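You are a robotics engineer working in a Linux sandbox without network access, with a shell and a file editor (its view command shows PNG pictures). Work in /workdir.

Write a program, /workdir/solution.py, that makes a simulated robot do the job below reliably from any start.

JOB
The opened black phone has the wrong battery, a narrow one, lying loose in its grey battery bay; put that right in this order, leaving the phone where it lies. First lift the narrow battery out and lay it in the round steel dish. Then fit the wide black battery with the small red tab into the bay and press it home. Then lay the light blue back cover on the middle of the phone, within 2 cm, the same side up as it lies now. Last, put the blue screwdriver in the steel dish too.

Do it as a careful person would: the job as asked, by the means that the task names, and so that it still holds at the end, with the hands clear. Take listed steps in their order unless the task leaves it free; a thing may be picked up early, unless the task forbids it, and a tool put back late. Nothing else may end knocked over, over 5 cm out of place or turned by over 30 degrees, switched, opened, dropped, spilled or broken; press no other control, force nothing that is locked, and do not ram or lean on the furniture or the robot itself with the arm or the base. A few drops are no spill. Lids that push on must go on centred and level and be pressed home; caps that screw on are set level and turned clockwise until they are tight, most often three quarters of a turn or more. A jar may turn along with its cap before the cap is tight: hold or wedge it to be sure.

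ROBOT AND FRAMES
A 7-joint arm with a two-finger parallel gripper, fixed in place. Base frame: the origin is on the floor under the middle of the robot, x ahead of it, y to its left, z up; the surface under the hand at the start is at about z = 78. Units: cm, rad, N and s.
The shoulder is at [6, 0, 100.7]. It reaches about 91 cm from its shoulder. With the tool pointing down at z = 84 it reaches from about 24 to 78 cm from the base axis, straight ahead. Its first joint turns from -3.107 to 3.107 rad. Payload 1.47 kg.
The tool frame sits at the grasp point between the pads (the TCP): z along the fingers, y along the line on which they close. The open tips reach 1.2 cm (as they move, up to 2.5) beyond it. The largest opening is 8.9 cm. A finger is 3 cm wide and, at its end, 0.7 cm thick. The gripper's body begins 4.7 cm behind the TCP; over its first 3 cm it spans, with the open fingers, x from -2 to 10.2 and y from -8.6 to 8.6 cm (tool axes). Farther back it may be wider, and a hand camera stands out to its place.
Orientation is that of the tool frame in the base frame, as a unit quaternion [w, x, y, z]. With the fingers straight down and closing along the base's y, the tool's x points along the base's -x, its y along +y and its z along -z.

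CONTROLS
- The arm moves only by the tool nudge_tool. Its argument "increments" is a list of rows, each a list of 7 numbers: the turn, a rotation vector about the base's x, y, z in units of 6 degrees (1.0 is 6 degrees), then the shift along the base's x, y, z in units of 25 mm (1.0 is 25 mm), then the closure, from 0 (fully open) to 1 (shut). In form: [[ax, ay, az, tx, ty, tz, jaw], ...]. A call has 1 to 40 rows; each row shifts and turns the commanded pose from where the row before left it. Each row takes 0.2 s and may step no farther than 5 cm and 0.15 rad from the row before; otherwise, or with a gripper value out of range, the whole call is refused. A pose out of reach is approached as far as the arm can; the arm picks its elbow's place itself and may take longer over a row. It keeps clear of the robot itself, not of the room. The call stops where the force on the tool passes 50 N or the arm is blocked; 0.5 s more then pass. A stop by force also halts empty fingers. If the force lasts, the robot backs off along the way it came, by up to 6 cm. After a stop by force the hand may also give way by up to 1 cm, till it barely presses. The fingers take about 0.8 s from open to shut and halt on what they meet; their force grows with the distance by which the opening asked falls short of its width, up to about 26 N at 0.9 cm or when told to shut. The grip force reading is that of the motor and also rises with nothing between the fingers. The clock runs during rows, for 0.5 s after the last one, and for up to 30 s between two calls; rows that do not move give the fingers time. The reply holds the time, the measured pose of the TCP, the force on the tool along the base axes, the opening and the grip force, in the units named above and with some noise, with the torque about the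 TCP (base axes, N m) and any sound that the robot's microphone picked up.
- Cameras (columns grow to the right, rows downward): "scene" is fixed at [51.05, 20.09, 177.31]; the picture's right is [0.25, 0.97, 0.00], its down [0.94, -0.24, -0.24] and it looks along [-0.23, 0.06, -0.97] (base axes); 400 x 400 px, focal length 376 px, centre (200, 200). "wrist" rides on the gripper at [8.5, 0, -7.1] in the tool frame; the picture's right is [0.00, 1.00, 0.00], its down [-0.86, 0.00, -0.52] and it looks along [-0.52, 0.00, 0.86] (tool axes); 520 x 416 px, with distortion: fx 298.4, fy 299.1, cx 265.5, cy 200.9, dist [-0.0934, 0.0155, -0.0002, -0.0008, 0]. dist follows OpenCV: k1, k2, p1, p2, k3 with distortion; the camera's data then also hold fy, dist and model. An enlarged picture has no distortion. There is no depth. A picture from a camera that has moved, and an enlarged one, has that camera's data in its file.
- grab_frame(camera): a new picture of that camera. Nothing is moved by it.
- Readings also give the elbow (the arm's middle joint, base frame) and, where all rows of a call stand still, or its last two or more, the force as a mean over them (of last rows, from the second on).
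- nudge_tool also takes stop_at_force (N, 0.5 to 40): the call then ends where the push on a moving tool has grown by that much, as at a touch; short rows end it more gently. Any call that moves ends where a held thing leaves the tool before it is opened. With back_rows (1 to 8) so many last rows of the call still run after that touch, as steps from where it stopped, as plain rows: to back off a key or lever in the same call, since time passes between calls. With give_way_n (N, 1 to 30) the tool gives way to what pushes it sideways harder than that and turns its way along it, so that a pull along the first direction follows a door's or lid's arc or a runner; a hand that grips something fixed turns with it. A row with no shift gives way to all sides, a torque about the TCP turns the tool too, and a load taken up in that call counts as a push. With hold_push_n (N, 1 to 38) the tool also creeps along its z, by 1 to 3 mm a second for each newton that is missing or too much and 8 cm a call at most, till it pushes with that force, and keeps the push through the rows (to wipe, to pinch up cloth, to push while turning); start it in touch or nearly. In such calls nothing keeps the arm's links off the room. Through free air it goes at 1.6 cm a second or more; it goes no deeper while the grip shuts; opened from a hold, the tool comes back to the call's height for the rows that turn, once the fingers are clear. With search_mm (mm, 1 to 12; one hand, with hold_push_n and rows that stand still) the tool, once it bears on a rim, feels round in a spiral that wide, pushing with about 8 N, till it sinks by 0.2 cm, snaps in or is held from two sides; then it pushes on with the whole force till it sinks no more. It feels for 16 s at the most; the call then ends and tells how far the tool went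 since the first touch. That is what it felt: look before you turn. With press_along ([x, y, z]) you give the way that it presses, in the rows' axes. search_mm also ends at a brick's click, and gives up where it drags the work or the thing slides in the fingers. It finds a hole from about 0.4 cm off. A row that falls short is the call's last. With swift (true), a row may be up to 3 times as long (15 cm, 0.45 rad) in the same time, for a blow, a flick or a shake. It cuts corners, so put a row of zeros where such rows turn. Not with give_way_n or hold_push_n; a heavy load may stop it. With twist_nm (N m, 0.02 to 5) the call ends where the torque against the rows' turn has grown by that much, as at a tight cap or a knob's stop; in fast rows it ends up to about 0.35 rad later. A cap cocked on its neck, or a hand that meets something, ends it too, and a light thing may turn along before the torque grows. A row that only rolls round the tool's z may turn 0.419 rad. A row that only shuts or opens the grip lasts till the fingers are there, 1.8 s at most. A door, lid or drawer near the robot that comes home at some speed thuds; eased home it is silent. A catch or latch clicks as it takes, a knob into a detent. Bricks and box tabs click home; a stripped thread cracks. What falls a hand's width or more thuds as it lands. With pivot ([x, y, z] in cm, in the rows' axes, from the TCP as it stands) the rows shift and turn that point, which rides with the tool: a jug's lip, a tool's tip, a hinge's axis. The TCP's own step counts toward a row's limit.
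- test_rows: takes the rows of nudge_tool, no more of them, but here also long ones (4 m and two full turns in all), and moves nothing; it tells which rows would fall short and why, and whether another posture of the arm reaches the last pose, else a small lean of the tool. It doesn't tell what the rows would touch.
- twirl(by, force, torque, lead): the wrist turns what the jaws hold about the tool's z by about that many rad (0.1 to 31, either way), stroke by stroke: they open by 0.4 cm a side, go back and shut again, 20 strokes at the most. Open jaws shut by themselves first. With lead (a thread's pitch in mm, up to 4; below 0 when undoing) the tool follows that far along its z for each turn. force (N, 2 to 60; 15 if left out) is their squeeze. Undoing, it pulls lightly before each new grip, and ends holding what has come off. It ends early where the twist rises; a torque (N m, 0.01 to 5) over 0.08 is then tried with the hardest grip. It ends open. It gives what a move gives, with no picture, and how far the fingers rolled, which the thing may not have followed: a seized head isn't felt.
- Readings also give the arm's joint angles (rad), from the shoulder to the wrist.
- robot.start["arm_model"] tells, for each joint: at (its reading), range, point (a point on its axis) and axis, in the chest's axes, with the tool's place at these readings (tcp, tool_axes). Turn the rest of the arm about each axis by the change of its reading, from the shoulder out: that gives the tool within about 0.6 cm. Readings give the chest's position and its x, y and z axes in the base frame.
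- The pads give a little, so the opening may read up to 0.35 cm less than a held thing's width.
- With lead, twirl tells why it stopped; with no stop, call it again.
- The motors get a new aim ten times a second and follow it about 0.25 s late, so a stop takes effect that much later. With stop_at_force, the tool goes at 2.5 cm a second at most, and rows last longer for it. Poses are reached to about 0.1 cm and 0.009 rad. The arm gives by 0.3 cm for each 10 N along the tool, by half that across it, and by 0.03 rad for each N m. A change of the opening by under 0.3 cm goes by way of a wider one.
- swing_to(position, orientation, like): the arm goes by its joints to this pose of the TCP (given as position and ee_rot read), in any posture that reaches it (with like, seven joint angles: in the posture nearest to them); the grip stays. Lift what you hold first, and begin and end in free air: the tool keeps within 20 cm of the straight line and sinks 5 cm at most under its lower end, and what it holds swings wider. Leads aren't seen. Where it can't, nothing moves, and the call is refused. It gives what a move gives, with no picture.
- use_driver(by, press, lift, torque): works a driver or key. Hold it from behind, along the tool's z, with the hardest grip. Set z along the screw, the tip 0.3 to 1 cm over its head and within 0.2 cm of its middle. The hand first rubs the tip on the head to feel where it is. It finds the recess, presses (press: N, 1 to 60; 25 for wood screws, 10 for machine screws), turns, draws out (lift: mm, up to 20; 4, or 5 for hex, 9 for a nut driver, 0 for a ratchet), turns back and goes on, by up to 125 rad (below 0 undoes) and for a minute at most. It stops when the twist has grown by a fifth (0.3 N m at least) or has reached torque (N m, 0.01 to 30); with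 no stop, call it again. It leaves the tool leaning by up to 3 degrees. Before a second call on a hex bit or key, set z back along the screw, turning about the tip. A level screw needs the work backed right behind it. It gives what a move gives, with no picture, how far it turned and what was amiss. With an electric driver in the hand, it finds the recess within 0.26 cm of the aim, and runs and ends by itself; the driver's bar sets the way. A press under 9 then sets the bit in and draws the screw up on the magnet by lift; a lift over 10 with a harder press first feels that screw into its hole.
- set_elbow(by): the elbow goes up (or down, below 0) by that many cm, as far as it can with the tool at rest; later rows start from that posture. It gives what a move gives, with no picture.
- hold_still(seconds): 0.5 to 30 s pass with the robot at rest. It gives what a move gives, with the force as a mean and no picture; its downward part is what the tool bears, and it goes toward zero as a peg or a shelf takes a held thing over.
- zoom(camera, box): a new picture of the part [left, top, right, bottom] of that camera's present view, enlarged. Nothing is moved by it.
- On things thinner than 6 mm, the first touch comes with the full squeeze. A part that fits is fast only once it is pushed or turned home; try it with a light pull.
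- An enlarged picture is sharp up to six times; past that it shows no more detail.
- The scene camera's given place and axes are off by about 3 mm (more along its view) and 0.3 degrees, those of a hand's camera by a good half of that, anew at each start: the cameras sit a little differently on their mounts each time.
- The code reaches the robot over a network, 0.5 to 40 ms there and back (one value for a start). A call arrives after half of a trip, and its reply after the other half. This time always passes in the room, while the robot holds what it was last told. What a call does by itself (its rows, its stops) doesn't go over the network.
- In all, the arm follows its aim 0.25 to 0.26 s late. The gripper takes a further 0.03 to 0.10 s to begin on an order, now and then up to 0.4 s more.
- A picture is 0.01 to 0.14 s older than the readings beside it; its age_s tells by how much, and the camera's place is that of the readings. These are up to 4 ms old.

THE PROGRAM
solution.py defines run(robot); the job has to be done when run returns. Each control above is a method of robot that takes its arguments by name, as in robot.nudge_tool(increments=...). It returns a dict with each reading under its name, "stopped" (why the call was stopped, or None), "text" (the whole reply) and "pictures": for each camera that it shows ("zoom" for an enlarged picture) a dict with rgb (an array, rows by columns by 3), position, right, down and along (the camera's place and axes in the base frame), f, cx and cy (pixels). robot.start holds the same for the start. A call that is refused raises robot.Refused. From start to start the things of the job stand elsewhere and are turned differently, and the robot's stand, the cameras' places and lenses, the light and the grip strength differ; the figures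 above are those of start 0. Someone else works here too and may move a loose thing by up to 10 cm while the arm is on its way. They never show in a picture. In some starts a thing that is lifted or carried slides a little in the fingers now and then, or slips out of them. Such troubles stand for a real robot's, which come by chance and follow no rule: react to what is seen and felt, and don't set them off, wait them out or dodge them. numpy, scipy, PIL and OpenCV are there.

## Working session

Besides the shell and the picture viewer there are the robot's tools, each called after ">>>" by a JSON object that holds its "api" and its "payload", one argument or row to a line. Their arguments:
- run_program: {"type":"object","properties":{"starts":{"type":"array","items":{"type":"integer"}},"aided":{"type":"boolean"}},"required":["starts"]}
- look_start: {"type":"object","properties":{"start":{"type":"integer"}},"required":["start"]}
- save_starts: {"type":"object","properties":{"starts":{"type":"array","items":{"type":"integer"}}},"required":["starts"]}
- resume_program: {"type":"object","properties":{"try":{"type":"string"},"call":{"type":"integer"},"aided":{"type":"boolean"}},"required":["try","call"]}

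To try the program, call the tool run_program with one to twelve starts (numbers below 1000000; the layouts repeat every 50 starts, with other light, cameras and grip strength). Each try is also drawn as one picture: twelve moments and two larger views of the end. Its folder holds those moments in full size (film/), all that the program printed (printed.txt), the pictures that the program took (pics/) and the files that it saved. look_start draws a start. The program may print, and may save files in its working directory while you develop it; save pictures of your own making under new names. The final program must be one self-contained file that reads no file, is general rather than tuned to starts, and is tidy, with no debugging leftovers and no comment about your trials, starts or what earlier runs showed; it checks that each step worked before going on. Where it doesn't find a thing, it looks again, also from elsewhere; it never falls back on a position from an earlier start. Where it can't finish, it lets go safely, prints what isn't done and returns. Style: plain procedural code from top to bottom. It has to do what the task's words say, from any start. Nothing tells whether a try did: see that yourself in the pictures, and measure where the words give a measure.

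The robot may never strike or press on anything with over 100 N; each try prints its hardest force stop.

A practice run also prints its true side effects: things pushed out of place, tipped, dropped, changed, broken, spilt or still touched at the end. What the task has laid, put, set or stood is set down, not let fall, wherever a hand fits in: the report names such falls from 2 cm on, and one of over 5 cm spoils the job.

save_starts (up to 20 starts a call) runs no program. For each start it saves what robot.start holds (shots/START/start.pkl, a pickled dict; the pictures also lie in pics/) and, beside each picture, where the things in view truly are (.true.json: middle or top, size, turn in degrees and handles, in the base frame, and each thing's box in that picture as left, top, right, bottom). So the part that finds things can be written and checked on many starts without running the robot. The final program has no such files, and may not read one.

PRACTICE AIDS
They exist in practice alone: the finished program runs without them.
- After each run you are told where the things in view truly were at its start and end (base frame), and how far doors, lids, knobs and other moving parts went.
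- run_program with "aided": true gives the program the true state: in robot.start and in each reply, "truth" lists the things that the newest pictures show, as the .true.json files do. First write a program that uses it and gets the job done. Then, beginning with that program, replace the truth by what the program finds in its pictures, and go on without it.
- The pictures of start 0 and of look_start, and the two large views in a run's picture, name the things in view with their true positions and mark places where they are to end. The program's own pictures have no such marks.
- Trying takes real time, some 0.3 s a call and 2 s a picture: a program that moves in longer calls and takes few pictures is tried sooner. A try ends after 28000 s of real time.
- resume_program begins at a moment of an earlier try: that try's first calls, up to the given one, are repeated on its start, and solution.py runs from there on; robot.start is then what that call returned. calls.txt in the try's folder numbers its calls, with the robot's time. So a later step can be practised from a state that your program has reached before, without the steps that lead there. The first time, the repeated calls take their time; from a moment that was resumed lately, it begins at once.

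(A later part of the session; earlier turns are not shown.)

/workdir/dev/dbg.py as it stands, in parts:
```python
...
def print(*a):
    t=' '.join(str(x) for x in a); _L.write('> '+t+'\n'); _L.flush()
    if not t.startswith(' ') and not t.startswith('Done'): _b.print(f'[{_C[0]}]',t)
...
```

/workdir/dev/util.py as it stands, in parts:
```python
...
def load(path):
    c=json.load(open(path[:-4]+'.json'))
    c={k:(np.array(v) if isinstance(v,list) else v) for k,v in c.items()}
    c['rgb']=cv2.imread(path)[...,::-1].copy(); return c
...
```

>>> {"api": "run_program", "payload": {
  "starts": [216,16,66,116,266,316],
  "aided": true
}}

```text
start 216: the program ran to its end; ended at 158 s after 47 calls; force stops 0; side effects: none; picture: runs/038_start216/film.png
truly, at the start (base frame, cm): thin old battery middle [37.4, 51.6, 78.5], turned -45.0 degrees; steel parts dish middle [62.5, 22.8, 80.1], turned 180.0 degrees; opened phone middle [37.5, 51.6, 78.4], turned -45.0 degrees; phone back cover middle [4.4, 69.2, 78.3], turned -45.0 degrees; blue screwdriver middle [58.0, 64.9, 78.5], turned -143.0 degrees; phone battery middle [42.4, 38.2, 78.2], turned -45.0 degrees; board cover middle [41.1, 55.2, 78.6], turned -45.0 degrees
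truly, at the end (base frame, cm): thin old battery middle [37.4, 51.6, 78.5], turned -45.0 degrees; steel parts dish middle [62.5, 22.8, 80.1], turned 180.0 degrees; opened phone middle [37.5, 51.6, 78.4], turned -45.0 degrees; phone back cover middle [4.4, 69.2, 78.3], turned -45.0 degrees; blue screwdriver middle [62.4, 22.9, 78.9], turned -68.0 degrees; phone battery middle [42.4, 38.2, 78.2], turned -45.0 degrees; usb plug middle [92.7, 36.2, 79.1], turned -45.0 degrees; tape scrap middle [77.3, 53.7, 78.1], turned -130.0 degrees; board cover middle [41.1, 55.2, 78.6], turned -45.0 degrees; charger switch middle [95.3, 38.8, 82.0], turned to -9.0 degrees (shut -9.0, open 9.0); charging cable middle [51.6, 59.6, 78.2]; spares case middle [75.7, 58.8, 80.5], turned -62.0 degrees; short old battery middle [71.8, 60.2, 79.5], turned -43.0 degrees; yellow parts tray middle [70.5, 60.2, 79.0], turned -48.0 degrees; empty pouch middle [80.7, 56.8, 79.5], turned -32.0 degrees; bench charger middle [96.9, 40.4, 79.8], turned -45.0 degrees
truly, parts that move: charger switch turns from -9 (shut) to 9 (open) degrees: -9 at the start, -9 to -9 on the way, -9 at the end; phone power button slides from 0 (shut) to 1 (open) mm: -0 at the start, -0 to -0 on the way, -0 at the end
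[15] Setback: the screwdriver lay too far out for a firm grip
[33] ends [4.15, 1.45] [55.2, 60.3, 78.5] [57.83, 59.21, 80.98]
[36] ends [4.25, 1.4] [60.8, 31.9, 83.5] [63.33, 32.89, 86.01]
[47] calls 47 cpu 67

start 16: the program ran to its end; ended at 244 s after 80 calls; force stops 0; side effects: none; picture: runs/038_start16/film.png
truly, at the start (base frame, cm): thin old battery middle [37.4, 51.6, 78.5], turned -45.0 degrees; steel parts dish middle [62.5, 22.8, 80.1], turned 180.0 degrees; opened phone middle [37.5, 51.6, 78.4], turned -45.0 degrees; phone back cover middle [4.4, 69.2, 78.3], turned -45.0 degrees; blue screwdriver middle [58.0, 64.9, 78.5], turned -143.0 degrees; phone battery middle [42.4, 38.2, 78.2], turned -45.0 degrees; board cover middle [41.1, 55.2, 78.6], turned -45.0 degrees; usb plug middle [23.3, 82.2, 110.0], turned 153.0 degrees
truly, at the end (base frame, cm): thin old battery middle [37.4, 51.6, 78.5], turned -45.0 degrees; steel parts dish middle [62.5, 22.8, 80.1], turned 180.0 degrees; opened phone middle [37.5, 51.6, 78.4], turned -45.0 degrees; phone back cover middle [4.4, 69.2, 78.3], turned -45.0 degrees; blue screwdriver middle [62.6, 23.0, 78.9], turned -67.0 degrees; phone battery middle [42.4, 38.2, 78.2], turned -45.0 degrees; usb plug middle [92.7, 36.2, 79.1], turned -45.0 degrees; tape scrap middle [77.3, 53.7, 78.1], turned -130.0 degrees; board cover middle [41.1, 55.2, 78.6], turned -45.0 degrees; charger switch middle [95.3, 38.8, 82.0], turned to -9.0 degrees (shut -9.0, open 9.0); charging cable middle [51.6, 59.6, 78.2]; spares case middle [75.7, 58.8, 80.5], turned -62.0 degrees; short old battery middle [71.8, 60.2, 79.5], turned -43.0 degrees; yellow parts tray middle [70.5, 60.2, 79.0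], turned -48.0 degrees; empty pouch middle [80.7, 56.8, 79.5], turned -32.0 degrees; bench charger middle [96.9, 40.4, 79.8], turned -45.0 degrees
truly, parts that move: charger switch turns from -9 (shut) to 9 (open) degrees: -9 at the start, -9 to -9 on the way, -9 at the end; phone power button slides from 0 (shut) to 1 (open) mm: -0 at the start, -0 to -0 on the way, -0 at the end
[15] Setback: the screwdriver lay too far out for a firm grip
[32] ends [4.4, 1.35] [55.3, 59.9, 78.5] [57.38, 59.63, 80.91]
[33] Setback: the screwdriver left the fingers
[49] ends [4.55, 1.2] [54.8, 60.7, 78.5] [56.82, 60.72, 80.92]
[50] Setback: the screwdriver left the fingers
[67] ends [4.35, 1.35] [54.2, 58.8, 78.5] [56.52, 58.48, 80.97]
[70] ends [4.65, 1.2] [60.6, 31.7, 83.2] [62.52, 32.52, 85.82]
[80] calls 80 cpu 94

start 66: the program ran to its end; ended at 153 s after 46 calls; force stops 0; side effects: none; picture: runs/038_start66/film.png
truly, at the start (base frame, cm): thin old battery middle [37.4, 51.6, 78.5], turned -45.0 degrees; steel parts dish middle [62.5, 22.8, 80.1], turned 180.0 degrees; opened phone middle [37.5, 51.6, 78.4], turned -45.0 degrees; phone back cover middle [4.4, 69.2, 78.3], turned -45.0 degrees; blue screwdriver middle [58.0, 64.9, 78.5], turned -143.0 degrees; phone battery middle [42.4, 38.2, 78.2], turned -45.0 degrees; board cover middle [41.1, 55.2, 78.6], turned -45.0 degrees; charging cable middle [51.6, 59.6, 78.2]
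truly, at the end (base frame, cm): thin old battery middle [37.4, 51.6, 78.5], turned -45.0 degrees; steel parts dish middle [62.5, 22.8, 80.1], turned 180.0 degrees; opened phone middle [37.5, 51.6, 78.4], turned -45.0 degrees; phone back cover middle [4.4, 69.2, 78.3], turned -45.0 degrees; blue screwdriver middle [62.4, 22.8, 78.9], turned -68.0 degrees; phone battery middle [42.4, 38.2, 78.2], turned -45.0 degrees; usb plug middle [92.7, 36.2, 79.1], turned -45.0 degrees; tape scrap middle [77.3, 53.7, 78.1], turned -130.0 degrees; board cover middle [41.1, 55.2, 78.6], turned -45.0 degrees; charging cable middle [51.6, 59.6, 78.2]; spares case middle [75.7, 58.8, 80.5], turned -62.0 degrees; short old battery middle [71.8, 60.2, 79.5], turned -43.0 degrees; yellow parts tray middle [70.5, 60.2, 79.0], turned -48.0 degrees; rubber band middle [68.3, 61.9, 80.4], turned -17.0 degrees; empty pouch middle [80.7, 56.8, 79.5], turned -32.0 degrees; flex cable middle [80.0, 58.2, 80.1], turned -20.0 degrees
truly, parts that move: charger switch turns from -9 (shut) to 9 (open) degrees: -9 at the start, -9 to -9 on the way, -9 at the end; phone power button slides from 0 (shut) to 1 (open) mm: -0 at the start, -0 to -0 on the way, -0 at the end
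[15] Setback: the screwdriver lay too far out for a firm grip
[33] ends [4.2, 1.4] [55.4, 60.2, 78.5] [57.73, 59.38, 81.01]
[36] ends [4.3, 1.4] [60.7, 31.9, 83.4] [62.99, 32.73, 85.97]
[46] calls 46 cpu 62

start 116: the program ran to its end; ended at 149 s after 45 calls; force stops 0; side effects: none; picture: runs/038_start116/film.png
truly, at the start (base frame, cm): thin old battery middle [37.4, 51.6, 78.5], turned -45.0 degrees; steel parts dish middle [62.5, 22.8, 80.1], turned 180.0 degrees; opened phone middle [37.5, 51.6, 78.4], turned -45.0 degrees; phone back cover middle [4.4, 69.2, 78.3], turned -45.0 degrees; blue screwdriver middle [58.0, 64.9, 78.5], turned -143.0 degrees; usb plug middle [23.3, 82.2, 110.0], turned 153.0 degrees
truly, at the end (base frame, cm): thin old battery middle [37.4, 51.6, 78.5], turned -45.0 degrees; steel parts dish middle [62.5, 22.8, 80.1], turned 180.0 degrees; opened phone middle [37.5, 51.6, 78.4], turned -45.0 degrees; phone back cover middle [4.4, 69.2, 78.3], turned -45.0 degrees; blue screwdriver middle [62.4, 22.8, 78.9], turned -69.0 degrees; phone battery middle [42.4, 38.2, 78.2], turned -45.0 degrees; usb plug middle [92.7, 36.2, 79.1], turned -45.0 degrees; tape scrap middle [77.3, 53.7, 78.1], turned -130.0 degrees; board cover middle [41.1, 55.2, 78.6], turned -45.0 degrees; charging cable middle [51.6, 59.6, 78.2]; spares case middle [75.7, 58.8, 80.5], turned -62.0 degrees; short old battery middle [71.8, 60.2, 79.5], turned -43.0 degrees; yellow parts tray middle [70.5, 60.2, 79.0], turned -48.0 degrees; rubber band middle [68.3, 61.9, 80.4], turned -17.0 degrees; empty pouch middle [80.7, 56.8, 79.5], turned -32.0 degrees; flex cable middle [80.0, 58.2, 80.1], turned -20.0 degrees
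truly, parts that move: phone power button slides from 0 (shut) to 1 (open) mm: -0 at the start, -0 to -0 on the way, -0 at the end
[15] Setback: the screwdriver lay too far out for a firm grip
[32] ends [4.15, 1.5] [55.3, 60.2, 78.5] [57.61, 59.36, 81.01]
[35] ends [4.05, 1.6] [60.7, 31.9, 83.3] [63.04, 32.72, 85.84]
[45] calls 45 cpu 59

start 266: the program ran to its end; ended at 242 s after 79 calls; force stops 0; side effects: none; picture: runs/038_start266/film.png
truly, at the start (base frame, cm): thin old battery middle [37.5, 51.6, 78.5], turned -45.0 degrees; steel parts dish middle [62.5, 22.8, 80.1], turned 180.0 degrees; opened phone middle [37.5, 51.6, 78.4], turned -45.0 degrees; phone back cover middle [4.5, 69.2, 78.3], turned -45.0 degrees; blue screwdriver middle [58.0, 64.9, 78.5], turned -143.0 degrees; board cover middle [41.1, 55.2, 78.6], turned -45.0 degrees; phone battery middle [42.4, 38.2, 78.2], turned -45.0 degrees; usb plug middle [23.4, 82.2, 110.0], turned 153.0 degrees
truly, at the end (base frame, cm): thin old battery middle [37.5, 51.6, 78.5], turned -45.0 degrees; steel parts dish middle [62.5, 22.8, 80.1], turned 180.0 degrees; opened phone middle [37.5, 51.6, 78.4], turned -45.0 degrees; phone back cover middle [4.5, 69.2, 78.3], turned -45.0 degrees; blue screwdriver middle [62.4, 22.9, 78.9], turned 113.0 degrees; phone battery middle [42.4, 38.2, 78.2], turned -45.0 degrees; tape scrap middle [77.3, 53.6, 78.1], turned -130.0 degrees; board cover middle [41.1, 55.2, 78.6], turned -45.0 degrees; charging cable middle [51.6, 59.6, 78.2]; spares case middle [75.7, 58.8, 80.5], turned -62.0 degrees; short old battery middle [71.8, 60.1, 79.5], turned -43.0 degrees; yellow parts tray middle [70.5, 60.2, 79.0], turned -48.0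 degrees; rubber band middle [68.3, 61.9, 80.4], turned -17.0 degrees; empty pouch middle [80.7, 56.7, 79.5], turned -32.0 degrees; flex cable middle [80.0, 58.1, 80.1], turned -20.0 degrees; rubber band middle [67.9, 63.1, 80.2], turned -45.0 degrees
truly, parts that move: phone power button slides from 0 (shut) to 1 (open) mm: -0 at the start, -0 to -0 on the way, -0 at the end
[15] Setback: the screwdriver lay too far out for a firm grip
[33] ends [4.25, 1.35] [55.3, 60.1, 78.5] [57.83, 59.28, 80.98]
[35] Setback: the screwdriver left the fingers
[50] ends [4.25, 1.2] [56.3, 51.6, 78.5] [59.15, 51.06, 80.75]
[51] Setback: the screwdriver left the fingers
[66] ends [4.05, 1.35] [56.7, 52.3, 78.5] [59.89, 52.01, 80.81]
[69] ends [4.0, 1.35] [60.6, 31.8, 83.3] [63.58, 33.0, 85.59]
[79] calls 79 cpu 95

start 316: the program ran to its end; ended at 152 s after 45 calls; force stops 0; side effects: none; picture: runs/038_start316/film.png
truly, at the start (base frame, cm): thin old battery middle [37.4, 51.6, 78.5], turned -45.0 degrees; steel parts dish middle [62.5, 22.8, 80.1], turned 180.0 degrees; opened phone middle [37.5, 51.6, 78.4], turned -45.0 degrees; phone back cover middle [4.4, 69.2, 78.3], turned -45.0 degrees; blue screwdriver middle [58.0, 64.9, 78.5], turned -143.0 degrees; phone battery middle [42.4, 38.2, 78.2], turned -45.0 degrees
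truly, at the end (base frame, cm): thin old battery middle [37.4, 51.6, 78.5], turned -45.0 degrees; steel parts dish middle [62.5, 22.8, 80.1], turned 180.0 degrees; opened phone middle [37.5, 51.6, 78.4], turned -45.0 degrees; phone back cover middle [4.4, 69.2, 78.3], turned -45.0 degrees; blue screwdriver middle [62.4, 23.1, 78.9], turned -68.0 degrees; phone battery middle [42.4, 38.2, 78.2], turned -45.0 degrees; usb plug middle [92.7, 36.2, 79.1], turned -45.0 degrees; tape scrap middle [77.3, 53.7, 78.1], turned -130.0 degrees; board cover middle [41.1, 55.2, 78.6], turned -45.0 degrees; charging cable middle [51.6, 59.6, 78.2]; charger switch middle [95.3, 38.8, 82.0], turned to -9.0 degrees (shut -9.0, open 9.0); spares case middle [75.7, 58.8, 80.5], turned -62.0 degrees; short old battery middle [71.8, 60.2, 79.5], turned -43.0 degrees; yellow parts tray middle [70.5, 60.2, 79.0], turned -48.0 degrees; rubber band middle [68.3, 61.9, 80.4], turned -17.0 degrees; empty pouch middle [80.7, 56.8, 79.5], turned -32.0 degrees
truly, parts that move: charger switch turns from -9 (shut) to 9 (open) degrees: -9 at the start, -9 to -9 on the way, -9 at the end; phone power button slides from 0 (shut) to 1 (open) mm: -0 at the start, -0 to -0 on the way, -0 at the end
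[15] Setback: the screwdriver lay too far out for a firm grip
[32] ends [4.15, 1.25] [55.3, 60.3, 78.5] [57.43, 59.08, 80.87]
[35] ends [4.3, 1.15] [60.7, 32.0, 83.3] [62.9, 32.9, 85.77]
[45] calls 45 cpu 62
```

```bash
cd /workdir && cp dev/sol.py solution.py; for s in 216 16 66 116 266 316; do echo == $s; grep -E "identify screw|took|Setback|Not done|stop " runs/038_start$s/log.txt | sed 's/the force on the tool changed by as much as was aske//' | cut -c1-130; done
```

```text
== 216
>   [9] identify screwdriver 0.96 0 [57.89, 64.92] ([-0.11, 0.02], 0.5) 78.0
>   [13] stop stopped in row 17: the force on the tool changed by as much as was ask [] [60.07, 64.49, 80.9] 0.53 [-0.3, -0.3, 0.2
> Setback: the screwdriver lay too far out for a firm grip
>   [22] identify screwdriver 0.94 0 [55.21, 60.26] ([0.01, 0.06], -1.0) 78.0
>   [24] identify screwdriver 0.95 0 [55.22, 60.22] ([0.02, 0.02], -0.5) 78.0
>   [32] took screwdriver tip -0.05 1.0 27.8 [-3.39, -0.0, 1.54] [-11.5, 18.05, 10.0]
>   [42] stop stopped in row 13: the force on the tool changed by as much as was ask [] [64.98, 23.92, 81.38] 1.0 [-0.3, 0.3, -0.1
>   [46] identify screwdriver 0.82 1 [62.41, 22.99] ([0.01, 0.09], -0.5) 78.4
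== 16
>   [9] identify screwdriver 0.95 0 [57.8, 64.88] ([-0.2, -0.02], 0.5) 78.0
>   [13] stop stopped in row 16: the force on the tool changed by as much as was ask [] [60.06, 64.54, 80.91] 0.5 [0.3, 1.0, 0.4]
> Setback: the screwdriver lay too far out for a firm grip
>   [22] identify screwdriver 0.9 0 [55.22, 60.05] ([-0.08, 0.05], -0.5) 78.0
>   [24] identify screwdriver 0.93 0 [55.21, 59.97] ([-0.09, -0.03], -0.5) 78.0
>   [31] took screwdriver tip 0.0 1.01 19.7 [-3.21, -0.0, 0.52] [-8.5, 38.1, 0.0]
> Setback: the screwdriver left the fingers
>   [40] identify screwdriver 0.93 0 [54.53, 60.75] ([-0.07, -0.05], 178.0) 78.0
>   [42] identify screwdriver 0.94 0 [54.53, 60.75] ([-0.07, -0.05], 178.0) 78.0
>   [47] stop stopped in row 36: the force on the tool changed by as much as was ask [] [56.6, 60.81, 80.93] 2.05 [-0.5, -0.3, 0.8
>   [48] took screwdriver tip -0.01 1.0 20.6 [-3.22, -0.0, 0.81] [0.0, 32.09, 0.0]
>   [50] stop stopped in row 5: the held thing left the tool; the commanded pose is  [] [56.61, 60.66, 85.81] 0.0 [0.0, -0.6, 0.6]
> Setback: the screwdriver left the fingers
>   [56] identify screwdriver 0.9 0 [54.14, 58.77] ([-0.06, -0.03], -0.5) 78.0
>   [58] identify screwdriver 0.92 0 [54.14, 58.77] ([-0.06, -0.03], -0.5) 78.0
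>   [65] stop stopped in row 34: the force on the tool changed by as much as was ask [] [56.55, 58.31, 80.95] 2.05 [0.0, 0.4, 0.2]
>   [66] took screwdriver tip 0.04 0.99 19.9 [-3.26, 0.0, 1.04] [-7.5, 28.07, 0.0]
>   [75] stop stopped in row 13: the force on the tool changed by as much as was ask [] [64.57, 23.81, 81.43] 0.95 [-0.1, 0.1, -0.
>   [79] identify screwdriver 0.91 1 [62.51, 23.07] ([-0.09, 0.07], -0.5) 78.4
== 66
>   [9] identify screwdriver 0.94 0 [57.94, 64.97] ([-0.06, 0.07], 0.5) 78.0
>   [13] stop stopped in row 17: the force on the tool changed by as much as was ask [] [60.19, 64.56, 80.89] 0.6 [-1.0, -0.3, 1.5
> Setback: the screwdriver lay too far out for a firm grip
>   [22] identify screwdriver 0.9 0 [55.37, 60.21] ([-0.03, 0.01], -0.5) 78.0
>   [24] identify screwdriver 0.92 0 [55.45, 60.2] ([0.05, -0.0], -0.5) 78.0
>   [30] stop stopped in row 34: the force on the tool changed by as much as was ask [] [57.67, 59.56, 81.08] 2.03 [-0.5, -1.1, 0.
>   [32] took screwdriver tip -0.03 1.01 27.6 [-3.3, -0.0, 1.09] [-10.5, 28.07, 6.0]
>   [41] stop stopped in row 16: the force on the tool changed by as much as was ask [] [64.66, 23.76, 81.42] 1.01 [-0.1, -0.4, 1.
>   [45] identify screwdriver 0.92 1 [62.5, 22.92] ([0.1, 0.12], -0.5) 78.4
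== 116
>   [9] identify screwdriver 0.96 0 [58.01, 64.77] ([0.01, -0.13], 0.5) 78.0
>   [13] stop stopped in row 17: the force on the tool changed by as much as was ask [] [60.28, 64.55, 80.89] 0.54 [0.3, -0.3, 0.7
> Setback: the screwdriver lay too far out for a firm grip
>   [22] identify screwdriver 0.93 0 [55.38, 60.18] ([0.08, -0.12], 0.0) 78.0
>   [24] identify screwdriver 0.94 0 [55.44, 60.08] ([0.14, -0.22], 0.0) 78.0
>   [29] stop stopped in row 36: the force on the tool changed by as much as was ask [] [57.83, 59.28, 81.1] 2.09 [0.3, -0.7, 1.1]
>   [31] took screwdriver tip -0.03 1.01 28.0 [-3.19, -0.0, 1.12] [-12.0, 28.07, 6.0]
>   [40] stop stopped in row 15: the force on the tool changed by as much as was ask [] [64.72, 23.67, 81.4] 1.01 [0.0, -1.1, 0.2]
>   [44] identify screwdriver 0.88 1 [62.48, 22.66] ([0.08, -0.14], 0.5) 78.4
== 266
>   [9] identify screwdriver 0.95 0 [58.01, 64.92] ([0.01, 0.02], 0.5) 78.0
>   [13] stop stopped in row 16: the force on the tool changed by as much as was ask [] [60.26, 64.4, 80.91] 0.67 [-0.4, -0.4, 0.5
> Setback: the screwdriver lay too far out for a firm grip
>   [22] identify screwdriver 0.91 0 [55.27, 60.07] ([-0.03, 0.17], -0.5) 78.0
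>   [24] identify screwdriver 0.93 0 [55.35, 60.05] ([0.05, 0.15], -0.5) 78.0
>   [32] took screwdriver tip -0.06 1.01 27.9 [-3.33, 0.0, 1.32] [-10.5, 22.06, 8.0]
>   [35] stop stopped in row 11: the held thing left the tool; the commanded pose is [] [61.58, 40.64, 85.92] 0.01 [1.9, -1.5, 0.3
> Setback: the screwdriver left the fingers
>   [41] identify screwdriver 0.76 0 [56.33, 51.94] ([0.03, 0.34], 84.5) 78.0
>   [43] identify screwdriver 0.94 0 [56.34, 51.65] ([0.04, 0.05], 90.0) 78.0
>   [48] stop stopped in row 31: the force on the tool changed by as much as was ask [] [59.16, 51.04, 80.75] 2.03 [-0.3, -0.5, -0
>   [49] took screwdriver tip -0.0 1.0 28.1 [-3.23, 0.0, 1.68] [-12.0, 10.03, 0.0]
>   [51] stop stopped in row 5: the held thing left the tool; the commanded pose is  [] [58.96, 51.01, 85.61] 0.0 [0.0, 0.1, -0.3]
> Setback: the screwdriver left the fingers
>   [57] identify screwdriver 0.94 0 [56.79, 52.31] ([-0.01, 0.11], 178.5) 78.0
>   [59] identify screwdriver 0.93 0 [56.87, 52.3] ([0.07, 0.1], 178.5) 78.0
>   [64] stop stopped in row 31: the force on the tool changed by as much as was ask [] [60.04, 52.08, 80.81] 2.03 [-0.2, -0.6, 1.
>   [65] took screwdriver tip 0.03 1.02 28.2 [-3.45, 0.0, 1.59] [-5.5, 12.03, 0.0]
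>   [74] stop stopped in row 15: the force on the tool changed by as much as was ask [] [65.44, 24.13, 81.23] 1.02 [-0.6, 0.4, 0.8
>   [78] identify screwdriver 0.87 1 [62.53, 23.05] ([0.13, 0.15], 178.5) 78.4
== 316
>   [9] identify screwdriver 0.95 0 [57.89, 64.86] ([-0.11, -0.04], 0.5) 78.0
>   [13] stop stopped in row 17: the force on the tool changed by as much as was ask [] [60.24, 64.52, 80.91] 0.64 [0.2, -0.3, 0.9
> Setback: the screwdriver lay too far out for a firm grip
>   [22] identify screwdriver 0.91 0 [55.25, 60.35] ([-0.05, 0.05], 0.0) 78.0
>   [24] identify screwdriver 0.93 0 [55.23, 60.28] ([-0.07, -0.02], 0.0) 78.0
>   [29] stop stopped in row 30: the force on the tool changed by as much as was ask [] [57.24, 59.09, 80.95] 2.04 [0.0, 0.1, -0.6
>   [31] took screwdriver tip 0.03 0.96 22.8 [-2.59, 0.0, 2.25] [-14.0, 4.01, 16.0]
>   [40] stop stopped in row 11: the force on the tool changed by as much as was ask [] [64.63, 23.84, 81.53] 0.84 [-0.5, 0.5, 0.4
>   [44] identify screwdriver 0.9 1 [62.29, 23.22] ([-0.11, 0.12], 0.5) 78.4
```

```bash
cd /workdir && cp dev/sol.py dev/sol_v8.py && cp dev/sol.py solution.py && python3 -c "import solution" && grep -nE "truth|open\(|pickle|TODO|debug" solution.py; diff dev/sol_v5.py solution.py
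```

```text
110,112c110,112
< def within_reach(tip, frame):
<     """Whether the arm can bring its fingertips to this point without being stretched."""
<     flange = tip - 27.2 * frame[:, 2] - SHOULDER
---
> def within_reach(position, frame):
>     """Whether the arm can bring its TCP to this pose without being stretched."""
>     flange = position - 24.7 * frame[:, 2] - SHOULDER
114c114
<     return np.hypot(along, np.sqrt(flange @ flange - along ** 2) - 7.6) < 63.6
---
>     return np.hypot(along, np.sqrt(flange @ flange - along ** 2) - 7.6) < 64.2
352c352
<         move(job, next((goal for goal in goals if within_reach(goal + frame[:, 2], frame)), goals[-1]))
---
>         move(job, next((goal for goal in goals if within_reach(goal, frame)), goals[-1]))
600c600
<     rolls = np.radians(np.arange(0, 34, 2)) if name == "screwdriver" else [0.0]
---
>     rolls = np.radians(np.arange(0, 46, 2)) if name == "screwdriver" else [0.0]
603c603,604
<         if within_reach(np.append(spot, BENCH + 0.5), orientation(attitude)):
---
>         frame, tip = orientation(attitude), fingertip(attitude, 2 * SIZES[name][1] + 1)
>         if within_reach(np.append(spot, BENCH + 0.5) - frame @ tip, frame):
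721d721
<     job["opening"] = max(width - 1.1, 0.0)
722a723,726
>     if abs(attitude[2]) > 0.1:      # a rolled hand gets low enough only once the fingers are nearly shut
>         job["opening"] = width + 0.3
>         send(job, [(np.zeros(3), at(level, width) - tool_pose(job)[0])] + rest(2))
>     job["opening"] = max(width - 1.1, 0.0)
745,746c749
<     if goal[2] > here[2] + 0.2:
<         move(job, np.append(here[:2], goal[2]))
---
>     rise(job, tip_height(job) - BENCH + goal[2] - here[2])
910a914,931
> def rake_in(job, hit):
>     """Draw the screwdriver nearer if the hand would have to roll too far to get round its handle."""
>     name, opening = "screwdriver", 0.6
>     handle = hit["xy"] + 2.0 * axes(hit["yaw"])[0]
>     if abs(reachable_attitude(name, handle, nearest(hit["yaw"], bearing(handle)))[2]) < 0.33:
>         return
>     outward = axes(bearing(handle))[0]
>     behind = handle + 1.8 * outward
>     attitude = reachable_attitude(name, behind, bearing(handle))
>     travel(job, np.append(behind, RIM + 1.0) - orientation(attitude) @ fingertip(attitude, opening), attitude)
>     set_opening(job, opening)
>     feel(job, -(DISH_RIM + 1.4) * UP, step=0.1)
>     move(job, tool_pose(job)[0] + 0.2 * UP)
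>     job["seen"][name] = {"xy": hit["xy"] - 3.0 * outward}
>     feel(job, np.append(-4.5 * outward, 0.0), 8.0, 0.2)
>     raise Setback("the screwdriver lay too far out for a firm grip")
> 
> 
940a962
>     rake_in(job, hit)
```

>>> {"api": "run_program", "payload": {
  "starts": [40,41,42,43,44,45,46,47,48,49]
}}

```text
start 40: the program ran to its end; ended at 339 s after 120 calls; force stops 0; side effects: none; picture: runs/039_start40/film.png
truly, at the start (base frame, cm): thin old battery middle [33.9, 41.0, 78.5], turned -45.0 degrees; steel parts dish middle [47.4, 18.4, 80.1], turned -153.0 degrees; opened phone middle [33.9, 41.0, 78.4], turned -45.0 degrees; phone back cover middle [19.6, 55.2, 78.3], turned -45.0 degrees; blue screwdriver middle [63.3, 24.8, 78.5], turned 78.0 degrees; board cover middle [37.5, 44.6, 78.6], turned -45.0 degrees; flex cable middle [24.7, 79.1, 78.6], turned -66.0 degrees; micro plug middle [24.6, 82.7, 84.2], turned -165.0 degrees; tape scrap middle [27.5, 78.4, 78.8], turned -64.0 degrees; fine tweezers middle [26.1, 78.8, 78.2], turned 102.0 degrees; flex cable middle [27.3, 78.7, 78.6], turned -63.0 degrees; black tweezers middle [25.8, 80.2, 78.5], turned 100.0 degrees; short glue tube middle [18.7, 85.0, 78.7], turned -23.0 degrees; shield can middle [27.4, 80.1, 79.1], turned -63.0 degrees; frame glue tube middle [21.1, 85.2, 79.0], turned -27.0 degrees; green screwdriver middle [20.2, 83.8, 80.3], turned -57.0 degrees
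truly, at the end (base frame, cm): thin old battery middle [46.4, 20.9, 78.6], turned -65.0 degrees; steel parts dish middle [47.4, 18.4, 80.1], turned -153.0 degrees; phone back cover middle [33.8, 41.0, 79.1], turned -45.0 degrees; blue screwdriver middle [48.3, 17.5, 78.9], turned 115.0 degrees; charging cable middle [48.0, 49.0, 78.2]; label backing strip middle [58.8, 59.3, 78.0]; rubber band middle [64.7, 51.3, 80.4], turned -17.0 degrees; rubber band middle [64.3, 52.5, 80.2], turned -45.0 degrees; yellow parts tray middle [67.0, 49.6, 79.0], turned -48.0 degrees; speaker frame middle [67.4, 53.1, 80.5], turned -17.0 degrees; short old battery middle [68.3, 49.6, 79.5], turned -43.0 degrees; flex cable middle [65.4, 58.5, 79.1], turned -48.0 degrees; plastic pry tool middle [65.7, 58.5, 78.8], turned -25.0 degrees; old toothbrush middle [67.3, 59.6, 79.1], turned -38.0 degrees; tape scrap middle [27.5, 78.3, 78.7], turned -65.0 degrees; flex cable middle [27.3, 78.6, 78.6], turned -61.0 degrees
truly, parts that move: phone power button slides from 0 (shut) to 1 (open) mm: -0 at the start, -0 to -0 on the way, -0 at the end
Setback: the narrow battery left the fingers
Done: narrow battery into the dish
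Setback: there was no room for the fingers round the wide battery
Done: wide battery pressed home
Done: cover onto the phone
Done: screwdriver into the dish
Done: cover still on the phone

start 41: the program ran to its end; ended at 299 s after 112 calls; force stops 0; side effects: none; picture: runs/039_start41/film.png
truly, at the start (base frame, cm): thin old battery middle [26.8, 48.1, 78.5], turned -45.0 degrees; steel parts dish middle [34.4, 20.6, 80.1], turned 138.0 degrees; opened phone middle [26.9, 48.1, 78.4], turned -45.0 degrees; phone back cover middle [9.7, 52.8, 78.3], turned -45.0 degrees; blue screwdriver middle [50.3, 35.8, 78.5], turned 102.0 degrees; phone battery middle [31.8, 34.7, 78.2], turned -45.0 degrees; tape scrap middle [66.7, 50.1, 78.1], turned -130.0 degrees; usb plug middle [82.1, 32.6, 79.1], turned -45.0 degrees; board cover middle [30.5, 51.7, 78.6], turned -45.0 degrees; charging cable middle [40.9, 56.1, 78.2]; spares case middle [65.1, 55.2, 80.4], turned -62.0 degrees; charger switch middle [84.6, 35.2, 82.0], turned to -9.0 degrees (shut -9.0, open 9.0); short old battery middle [61.2, 56.6, 79.5], turned -43.0 degrees; rubber band middle [57.6, 58.3, 80.4], turned -17.0 degrees; yellow parts tray middle [59.9, 56.7, 79.0], turned -48.0 degrees; empty pouch middle [70.1, 53.2, 79.5], turned -32.0 degrees
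truly, at the end (base frame, cm): thin old battery middle [33.4, 22.3, 78.6], turned -54.0 degrees; steel parts dish middle [34.5, 20.5, 80.1], turned 138.0 degrees; phone back cover middle [26.7, 48.0, 79.1], turned -45.0 degrees; blue screwdriver middle [35.6, 19.6, 78.9], turned 126.0 degrees; charging cable middle [40.9, 56.1, 78.2]; rubber band middle [57.6, 58.3, 80.4], turned -17.0 degrees; label backing strip middle [51.7, 66.4, 78.0]; rubber band middle [57.2, 59.6, 80.2], turned -45.0 degrees; yellow parts tray middle [59.9, 56.7, 79.0], turned -48.0 degrees; short old battery middle [61.2, 56.6, 79.5], turned -43.0 degrees; speaker frame middle [60.3, 60.2, 80.5], turned -19.0 degrees; flex cable middle [58.3, 65.5, 79.1], turned -48.0 degrees; plastic pry tool middle [58.7, 65.6, 78.8], turned -25.0 degrees; old toothbrush middle [60.2, 66.7, 79.1], turned -38.0 degrees; spares case middle [65.1, 55.2, 80.4], turned -62.0 degrees; big old battery middle [63.8, 60.7, 80.1], turned -48.0 degrees
truly, parts that move: charger switch turns from -9 (shut) to 9 (open) degrees: -9 at the start, -9 to -9 on the way, -9 at the end; phone power button slides from 0 (shut) to 1 (open) mm: -0 at the start, -0 to -0 on the way, -0 at the end
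Done: narrow battery into the dish
Done: wide battery pressed home
Done: cover onto the phone
Done: screwdriver into the dish
Done: cover still on the phone

start 42: the program ran to its end; ended at 313 s after 109 calls; force stops 0; side effects: none; picture: runs/039_start42/film.png
truly, at the start (base frame, cm): thin old battery middle [37.4, 44.5, 78.5], turned -45.0 degrees; steel parts dish middle [69.1, 6.6, 80.1], turned -58.0 degrees; opened phone middle [37.5, 44.6, 78.4], turned -45.0 degrees; phone back cover middle [2.5, 57.3, 78.3], turned -45.0 degrees; blue screwdriver middle [47.4, 57.9, 78.5], turned 81.0 degrees; usb plug middle [23.3, 75.1, 110.0], turned 153.0 degrees; board cover middle [41.1, 48.2, 78.6], turned -45.0 degrees; phone battery middle [42.4, 31.1, 78.2], turned -45.0 degrees; earbud middle [25.7, 75.7, 112.1], turned 175.0 degrees
truly, at the end (base frame, cm): thin old battery middle [68.9, 8.9, 78.6], turned -84.0 degrees; steel parts dish middle [69.1, 6.6, 80.1], turned -58.0 degrees; phone back cover middle [37.5, 44.6, 79.1], turned -45.0 degrees; blue screwdriver middle [69.1, 5.1, 78.9], turned 96.0 degrees; charging cable middle [51.6, 52.5, 78.2]; label backing strip middle [62.3, 62.8, 78.0]; usb plug middle [23.3, 75.1, 110.0], turned 153.0 degrees; earbud middle [25.7, 75.7, 112.1], turned 175.0 degrees; yellow parts tray middle [70.5, 53.1, 79.0], turned -48.0 degrees; speaker frame middle [70.9, 56.7, 80.5], turned -17.0 degrees; short old battery middle [71.8, 53.1, 79.5], turned -43.0 degrees; plastic pry tool middle [69.3, 62.1, 78.8], turned -25.0 degrees; usb plug middle [27.8, 82.1, 106.6], turned 174.0 degrees; neckband pod middle [22.2, 81.0, 105.9], turned -174.0 degrees; old toothbrush middle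 [70.8, 63.2, 79.1], turned -38.0 degrees; tape scrap middle [31.1, 82.0, 78.8], turned -63.0 degrees
truly, parts that move: phone power button slides from 0 (shut) to 1 (open) mm: -0 at the start, -0 to -0 on the way, -0 at the end
Done: narrow battery into the dish
Done: wide battery pressed home
Done: cover onto the phone
Done: screwdriver into the dish
Done: cover still on the phone

start 43: the program ran to its end; ended at 322 s after 119 calls; force stops 0; side effects: none; picture: runs/039_start43/film.png
truly, at the start (base frame, cm): thin old battery middle [37.4, 51.6, 78.5], turned -45.0 degrees; steel parts dish middle [60.7, 23.2, 80.1], turned -117.0 degrees; opened phone middle [37.5, 51.6, 78.4], turned -45.0 degrees; phone back cover middle [17.9, 65.3, 78.3], turned -45.0 degrees; blue screwdriver middle [55.2, 54.4, 78.5], turned 116.0 degrees; phone battery middle [42.4, 38.2, 78.2], turned -45.0 degrees
truly, at the end (base frame, cm): thin old battery middle [59.7, 25.4, 78.6], turned -67.0 degrees; steel parts dish middle [60.6, 23.3, 80.1], turned -117.0 degrees; phone back cover middle [37.4, 51.7, 79.1], turned -45.0 degrees; blue screwdriver middle [61.2, 22.0, 78.9], turned 113.0 degrees; charging cable middle [51.6, 59.6, 78.2]; rubber band middle [68.2, 61.9, 80.4], turned -17.0 degrees; label backing strip middle [62.3, 69.9, 78.0]; rubber band middle [67.9, 63.1, 80.2], turned -45.0 degrees; yellow parts tray middle [70.5, 60.2, 79.0], turned -48.0 degrees; short old battery middle [71.8, 60.2, 79.5], turned -43.0 degrees; speaker frame middle [70.9, 63.8, 80.5], turned -19.0 degrees; plastic pry tool middle [69.3, 69.1, 78.8], turned -25.0 degrees; old toothbrush middle [70.8, 70.3, 79.1], turned -38.0 degrees; spares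 case middle [75.7, 58.7, 80.4], turned -62.0 degrees; big old battery middle [74.4, 64.3, 80.1], turned -48.0 degrees; white backing plate middle [74.9, 65.3, 81.1], turned 4.0 degrees
truly, parts that move: phone power button slides from 0 (shut) to 1 (open) mm: -0 at the start, -0 to -0 on the way, -0 at the end
Done: narrow battery into the dish
Done: wide battery pressed home
Done: cover onto the phone
Done: screwdriver into the dish
Done: cover still on the phone

start 44: the program ran to its end; ended at 328 s after 117 calls; force stops 0; side effects: none; picture: runs/039_start44/film.png
truly, at the start (base frame, cm): thin old battery middle [30.4, 44.5, 78.5], turned -45.0 degrees; steel parts dish middle [64.1, 7.5, 80.1], turned -61.0 degrees; opened phone middle [30.4, 44.6, 78.4], turned -45.0 degrees; phone back cover middle [14.8, 52.5, 78.3], turned -45.0 degrees; blue screwdriver middle [46.9, 45.1, 78.5], turned -121.0 degrees; board cover middle [34.0, 48.2, 78.6], turned -45.0 degrees; phone battery middle [35.3, 31.1, 78.2], turned -45.0 degrees; flex cable middle [21.2, 82.7, 78.6], turned -66.0 degrees; tape scrap middle [24.0, 82.0, 78.8], turned -63.0 degrees; charging cable middle [44.5, 52.5, 78.2]; flex cable middle [23.8, 82.2, 78.6], turned -63.0 degrees; fine tweezers middle [22.6, 82.3, 78.2], turned 102.0 degrees; black tweezers middle [22.2, 83.7, 78.5], turned 100.0 degrees; shield can middle [23.9, 83.7, 79.1], turned -63.0 degrees
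truly, at the end (base frame, cm): thin old battery middle [63.9, 9.3, 78.6], turned -83.0 degrees; steel parts dish middle [64.2, 7.4, 80.1], turned -61.0 degrees; opened phone middle [30.4, 44.6, 78.4], turned -45.0 degrees; phone back cover middle [30.3, 44.6, 79.1], turned -45.0 degrees; blue screwdriver middle [64.2, 5.8, 78.9], turned -84.0 degrees; charging cable middle [44.5, 52.5, 78.2]; rubber band middle [61.2, 54.8, 80.4], turned -17.0 degrees; label backing strip middle [55.3, 62.8, 78.0]; rubber band middle [60.8, 56.0, 80.2], turned -45.0 degrees; yellow parts tray middle [63.5, 53.1, 79.0], turned -48.0 degrees; short old battery middle [64.7, 53.1, 79.5], turned -43.0 degrees; speaker frame middle [63.8, 56.7, 80.5], turned -17.0 degrees; flex cable middle [61.9, 62.0, 79.1], turned -48.0 degrees; plastic pry tool middle [62.2, 62.1, 78.8], turned -25.0 degrees; old toothbrush middle [63.7, 63.2, 79.1], turned -38.0 degrees; spares case middle [68.6, 51.7, 80.5], turned -62.0 degrees
truly, parts that move: phone power button slides from 0 (shut) to 1 (open) mm: -0 at the start, -0 to -0 on the way, -0 at the end
Done: narrow battery into the dish
Done: wide battery pressed home
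Done: cover onto the phone
Done: screwdriver into the dish
Done: cover still on the phone

start 45: the program ran to its end; ended at 326 s after 119 calls; force stops 0; side effects: none; picture: runs/039_start45/film.png
truly, at the start (base frame, cm): thin old battery middle [37.4, 44.5, 78.5], turned -45.0 degrees; steel parts dish middle [58.5, 0.4, 80.1], turned 133.0 degrees; opened phone middle [37.5, 44.6, 78.4], turned -45.0 degrees; phone back cover middle [4.4, 55.9, 78.3], turned -45.0 degrees; blue screwdriver middle [41.4, 19.6, 78.5], turned 49.0 degrees; phone battery middle [42.4, 31.1, 78.2], turned -45.0 degrees; phone power button middle [40.9, 42.8, 78.4], slid to -0.0 (shut 0.0, open 0.1); board cover middle [41.1, 48.2, 78.6], turned -45.0 degrees; charging cable middle [51.6, 52.5, 78.2]; rubber band middle [68.3, 54.8, 80.4], turned -17.0 degrees; rubber band middle [67.9, 56.0, 80.2], turned -45.0 degrees; yellow parts tray middle [70.5, 53.1, 79.0], turned -48.0 degrees; short old battery middle [71.8, 53.1, 79.5], turned -43.0 degrees; tape scrap middle [77.3, 46.6, 78.1], turned -130.0 degrees; spares case middle [75.7, 51.7, 80.5], turned -62.0 degrees; speaker frame middle [70.9, 56.7, 80.5], turned -17.0 degrees
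truly, at the end (base frame, cm): thin old battery middle [58.5, 2.6, 78.6], turned -90.0 degrees; steel parts dish middle [58.6, 0.5, 80.1], turned 133.0 degrees; phone back cover middle [37.4, 44.5, 79.1], turned -45.0 degrees; blue screwdriver middle [58.6, -1.1, 78.9], turned 90.0 degrees; charging cable middle [51.6, 52.5, 78.2]; yellow parts tray middle [70.5, 53.1, 79.0], turned -48.0 degrees; short old battery middle [71.8, 53.1, 79.5], turned -43.0 degrees; spares case middle [75.7, 51.7, 80.5], turned -62.0 degrees
truly, parts that move: phone power button slides from 0 (shut) to 1 (open) mm: -0 at the start, -0 to -0 on the way, -0 at the end
Done: narrow battery into the dish
Done: wide battery pressed home
Done: cover onto the phone
Done: screwdriver into the dish
Done: cover still on the phone

start 46: the program ran to its end; ended at 306 s after 118 calls; force stops 0; side effects: none; picture: runs/039_start46/film.png
truly, at the start (base frame, cm): thin old battery middle [41.0, 48.1, 78.5], turned -45.0 degrees; steel parts dish middle [62.0, 13.4, 80.1], turned 144.0 degrees; opened phone middle [41.0, 48.1, 78.4], turned -45.0 degrees; phone back cover middle [24.7, 45.4, 78.3], turned -45.0 degrees; blue screwdriver middle [57.8, 54.2, 78.5], turned 55.0 degrees; phone battery middle [45.9, 34.7, 78.2], turned -45.0 degrees; board cover middle [44.6, 51.7, 78.6], turned -45.0 degrees
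truly, at the end (base frame, cm): thin old battery middle [61.8, 15.8, 78.6], turned -76.0 degrees; steel parts dish middle [62.0, 13.4, 80.1], turned 144.0 degrees; phone back cover middle [41.2, 48.2, 79.1], turned -45.0 degrees; blue screwdriver middle [62.4, 12.0, 78.9], turned 104.0 degrees; charging cable middle [55.1, 56.1, 78.2]; label backing strip middle [65.9, 66.4, 78.0]; rubber band middle [71.8, 58.3, 80.4], turned -17.0 degrees; rubber band middle [71.4, 59.6, 80.2], turned -45.0 degrees; yellow parts tray middle [74.1, 56.7, 79.0], turned -48.0 degrees; speaker frame middle [74.4, 60.2, 80.5], turned -17.0 degrees; short old battery middle [75.3, 56.6, 79.5], turned -43.0 degrees; flex cable middle [72.5, 65.5, 79.1], turned -48.0 degrees; plastic pry tool middle [72.8, 65.6, 78.8], turned -25.0 degrees; old toothbrush middle [74.3, 66.7, 79.1], turned -38.0 degrees; spares case middle [79.2, 55.3, 80.5], turned -62.0 degrees; big old battery middle [78.0, 60.7, 80.1], turned -48.0 degrees
truly, parts that move: phone power button slides from 0 (shut) to 1 (open) mm: -0 at the start, -0 to -0 on the way, -0 at the end
Done: narrow battery into the dish
Done: wide battery pressed home
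Done: cover onto the phone
Done: screwdriver into the dish
Done: cover still on the phone

start 47: the program ran to its end; ended at 378 s after 133 calls; force stops 0; side effects: none; picture: runs/039_start47/film.png
truly, at the start (base frame, cm): thin old battery middle [26.8, 48.1, 78.5], turned -45.0 degrees; steel parts dish middle [51.3, 22.0, 80.1], turned 59.0 degrees; opened phone middle [26.9, 48.1, 78.4], turned -45.0 degrees; phone back cover middle [3.2, 62.0, 78.3], turned -45.0 degrees; blue screwdriver middle [27.6, 26.3, 78.5], turned -158.0 degrees; phone battery middle [31.8, 34.7, 78.2], turned -45.0 degrees; board cover middle [30.5, 51.7, 78.6], turned -45.0 degrees
truly, at the end (base frame, cm): thin old battery middle [50.6, 24.0, 78.6], turned -64.0 degrees; steel parts dish middle [51.3, 22.0, 80.1], turned 59.0 degrees; phone back cover middle [26.9, 48.2, 79.1], turned -45.0 degrees; blue screwdriver middle [52.1, 20.8, 78.9], turned 116.0 degrees; charging cable middle [40.9, 56.1, 78.2]; rubber band middle [57.6, 58.3, 80.4], turned -17.0 degrees; label backing strip middle [51.7, 66.4, 78.0]; rubber band middle [57.3, 59.6, 80.2], turned -45.0 degrees; yellow parts tray middle [59.9, 56.7, 79.0], turned -48.0 degrees; short old battery middle [61.2, 56.6, 79.5], turned -43.0 degrees; speaker frame middle [60.3, 60.2, 80.5], turned -17.0 degrees; flex cable middle [58.3, 65.5, 79.1], turned -48.0 degrees; plastic pry tool middle [58.7, 65.6, 78.8], turned -25.0 degrees; old toothbrush middle [60.2, 66.7, 79.1], turned -38.0 degrees; spares case middle [65.1, 55.2, 80.5], turned -62.0 degrees; big old battery middle [63.8, 60.7, 80.1], turned -48.0 degrees
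truly, parts that move: phone power button slides from 0 (shut) to 1 (open) mm: -0 at the start, -0 to -0 on the way, -0 at the end
Done: narrow battery into the dish
Done: wide battery pressed home
Done: cover onto the phone
Setback: the screwdriver seems to have moved
Done: screwdriver into the dish
Done: cover still on the phone

start 48: the program ran to its end; ended at 301 s after 115 calls; force stops 0; side effects: none; picture: runs/039_start48/film.png
truly, at the start (base frame, cm): thin old battery middle [33.9, 48.1, 78.5], turned -45.0 degrees; steel parts dish middle [43.1, 18.4, 80.1], turned -57.0 degrees; opened phone middle [33.9, 48.1, 78.4], turned -45.0 degrees; phone back cover middle [3.9, 59.2, 78.3], turned -45.0 degrees; blue screwdriver middle [69.5, 43.1, 78.5], turned 173.0 degrees; phone battery middle [38.9, 34.7, 78.2], turned -45.0 degrees
truly, at the end (base frame, cm): thin old battery middle [42.4, 20.4, 78.6], turned -64.0 degrees; steel parts dish middle [43.1, 18.4, 80.1], turned -57.0 degrees; phone back cover middle [33.6, 48.2, 79.1], turned -45.0 degrees; blue screwdriver middle [44.1, 17.3, 78.9], turned 115.0 degrees; phone power button middle [37.4, 46.4, 78.4], slid to -0.0 (shut 0.0, open 0.1); charging cable middle [48.0, 56.1, 78.2]; label backing strip middle [58.8, 66.4, 78.0]; yellow parts tray middle [67.0, 56.7, 79.0], turned -48.0 degrees; short old battery middle [68.3, 56.6, 79.5], turned -43.0 degrees; speaker frame middle [67.4, 60.2, 80.5], turned -17.0 degrees; plastic pry tool middle [65.7, 65.6, 78.8], turned -25.0 degrees; old toothbrush middle [67.3, 66.7, 79.1], turned -38.0 degrees; tape scrap middle [27.5, 85.5, 78.8], turned -63.0 degrees; spares case middle [72.1, 55.2, 80.5], turned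 -62.0 degrees; shield can middle [30.7, 86.0, 78.4], turned -71.0 degrees; fine tweezers middle [26.1, 85.8, 78.2], turned 102.0 degrees
truly, parts that move: phone power button slides from 0 (shut) to 1 (open) mm: -0 at the start, -0 to -0 on the way, -0 at the end; charger switch turns from -9 (shut) to 9 (open) degrees: -9 at the start, -9 to -9 on the way, -9 at the end
Done: narrow battery into the dish
Done: wide battery pressed home
Done: cover onto the phone
Done: screwdriver into the dish
Done: cover still on the phone

start 49: the program ran to its end; ended at 311 s after 122 calls; force stops 0; side effects: none; picture: runs/039_start49/film.png
truly, at the start (base frame, cm): thin old battery middle [37.4, 44.5, 78.5], turned -45.0 degrees; steel parts dish middle [52.3, 15.6, 80.1], turned 56.0 degrees; opened phone middle [37.5, 44.6, 78.4], turned -45.0 degrees; phone back cover middle [23.0, 55.7, 78.3], turned -45.0 degrees; blue screwdriver middle [69.9, 35.7, 78.5], turned 112.0 degrees; phone battery middle [42.4, 31.1, 78.2], turned -45.0 degrees
truly, at the end (base frame, cm): thin old battery middle [51.7, 17.7, 78.6], turned -71.0 degrees; steel parts dish middle [52.3, 15.6, 80.1], turned 56.0 degrees; phone back cover middle [37.3, 44.6, 79.1], turned -45.0 degrees; blue screwdriver middle [53.1, 14.4, 78.9], turned 109.0 degrees; charging cable middle [51.6, 52.5, 78.2]; label backing strip middle [62.3, 62.8, 78.0]; yellow parts tray middle [70.5, 53.1, 79.0], turned -48.0 degrees; short old battery middle [71.8, 53.1, 79.5], turned -43.0 degrees; tape scrap middle [31.1, 82.0, 78.8], turned -63.0 degrees; flex cable middle [30.8, 82.2, 78.6], turned -63.0 degrees; shield can middle [34.2, 82.4, 78.4], turned -71.0 degrees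; spares case middle [75.7, 51.7, 80.5], turned -62.0 degrees; fine tweezers middle [29.7, 82.3, 78.2], turned 102.0 degrees; flex cable middle [35.4, 82.9, 78.7], turned -81.0 degrees; flex cable middle [28.3, 82.7, 78.6], turned -66.0 degrees
truly, parts that move: phone power button slides from 0 (shut) to 1 (open) mm: -0 at the start, -0 to -0 on the way, -0 at the end
Setback: the narrow battery seems to have moved
Done: narrow battery into the dish
Done: wide battery pressed home
Done: cover onto the phone
Done: screwdriver into the dish
Done: cover still on the phone
```

```bash
cd /workdir && cat > /tmp/v.py <<'EOF'
import json,glob,cv2,numpy as np
P={40:((33.9,41.0),(47.4,18.4),(33.8,41.0),(46.4,20.9),(48.3,17.5)),41:((26.9,48.1),(34.5,20.5),(26.7,48.0),(33.4,22.3),(35.6,19.6)),
42:((37.5,44.6),(69.1,6.6),(37.5,44.6),(68.9,8.9),(69.1,5.1)),43:((37.5,51.6),(60.6,23.3),(37.4,51.7),(59.7,25.4),(61.2,22.0)),
44:((30.4,44.6),(64.2,7.4),(30.3,44.6),(63.9,9.3),(64.2,5.8)),45:((37.5,44.6),(58.6,0.5),(37.4,44.5),(58.5,2.6),(58.6,-1.1)),
46:((41.0,48.1),(62.0,13.4),(41.2,48.2),(61.8,15.8),(62.4,12.0)),47:((26.9,48.1),(51.3,22.0),(26.9,48.2),(50.6,24.0),(52.1,20.8)),
48:((33.9,48.1),(43.1,18.4),(33.6,48.2),(42.4,20.4),(44.1,17.3)),49:((37.5,44.6),(52.3,15.6),(37.3,44.6),(51.7,17.7),(53.1,14.4))}
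d=lambda a,b: float(np.hypot(a[0]-b[0],a[1]-b[1]))
cols=[]
for s,(ph,di,co,ba,sd) in P.items():
    print(s,'cover off',round(d(ph,co),2),'battery from dish middle',round(d(ba,di),1),'screwdriver',round(d(sd,di),1))
    Z=[]
    for f in sorted(glob.glob(f'runs/039_start{s}/pics/*_zoom.json')):
        j=json.load(open(f)); p=np.array(j['position']); a=np.array(j['along']); c=p+a*(78-p[2])/a[2]
        Z.append((f.replace('.json','.png'),c[:2]))
    A=[f for f,c in Z if d(c,ph)<2.5]; B=[f for f,c in Z if d(c,di)<4.5]
    def blue(f):
        i=cv2.imread(f).astype(int); h,w=i.shape[:2]; m=i[h//2:h//2+40,w//2-20:w//2+20].mean((0,1)); return m[0]-m[2]>35
    bare=[f for f in A if not blue(f)][-1]
    ims=[]
    for f in (bare,A[-1],B[-1]):
        i=cv2.imread(f); h,w=i.shape[:2]; r=int(h*0.42); i=cv2.resize(i[h//2-r:h//2+r,w//2-r:w//2+r],(270,270),interpolation=cv2.INTER_AREA)
        cv2.putText(i,str(s),(4,16),0,0.55,(0,255,255),2); ims.append(i)
    cols.append(np.vstack(ims))
cv2.imwrite('/tmp/final_a.png',np.hstack(cols[:5])); cv2.imwrite('/tmp/final_b.png',np.hstack(cols[5:]))
EOF
python3 /tmp/v.py; cmp solution.py runs/039_start49/solution.py && echo "solution.py is the tested file"
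```

```text
40 cover off 0.1 battery from dish middle 2.7 screwdriver 1.3
41 cover off 0.22 battery from dish middle 2.1 screwdriver 1.4
42 cover off 0.0 battery from dish middle 2.3 screwdriver 1.5
43 cover off 0.14 battery from dish middle 2.3 screwdriver 1.4
44 cover off 0.1 battery from dish middle 1.9 screwdriver 1.6
45 cover off 0.14 battery from dish middle 2.1 screwdriver 1.6
46 cover off 0.22 battery from dish middle 2.4 screwdriver 1.5
47 cover off 0.1 battery from dish middle 2.1 screwdriver 1.4
48 cover off 0.32 battery from dish middle 2.1 screwdriver 1.5
49 cover off 0.2 battery from dish middle 2.2 screwdriver 1.4
solution.py is the tested file
```

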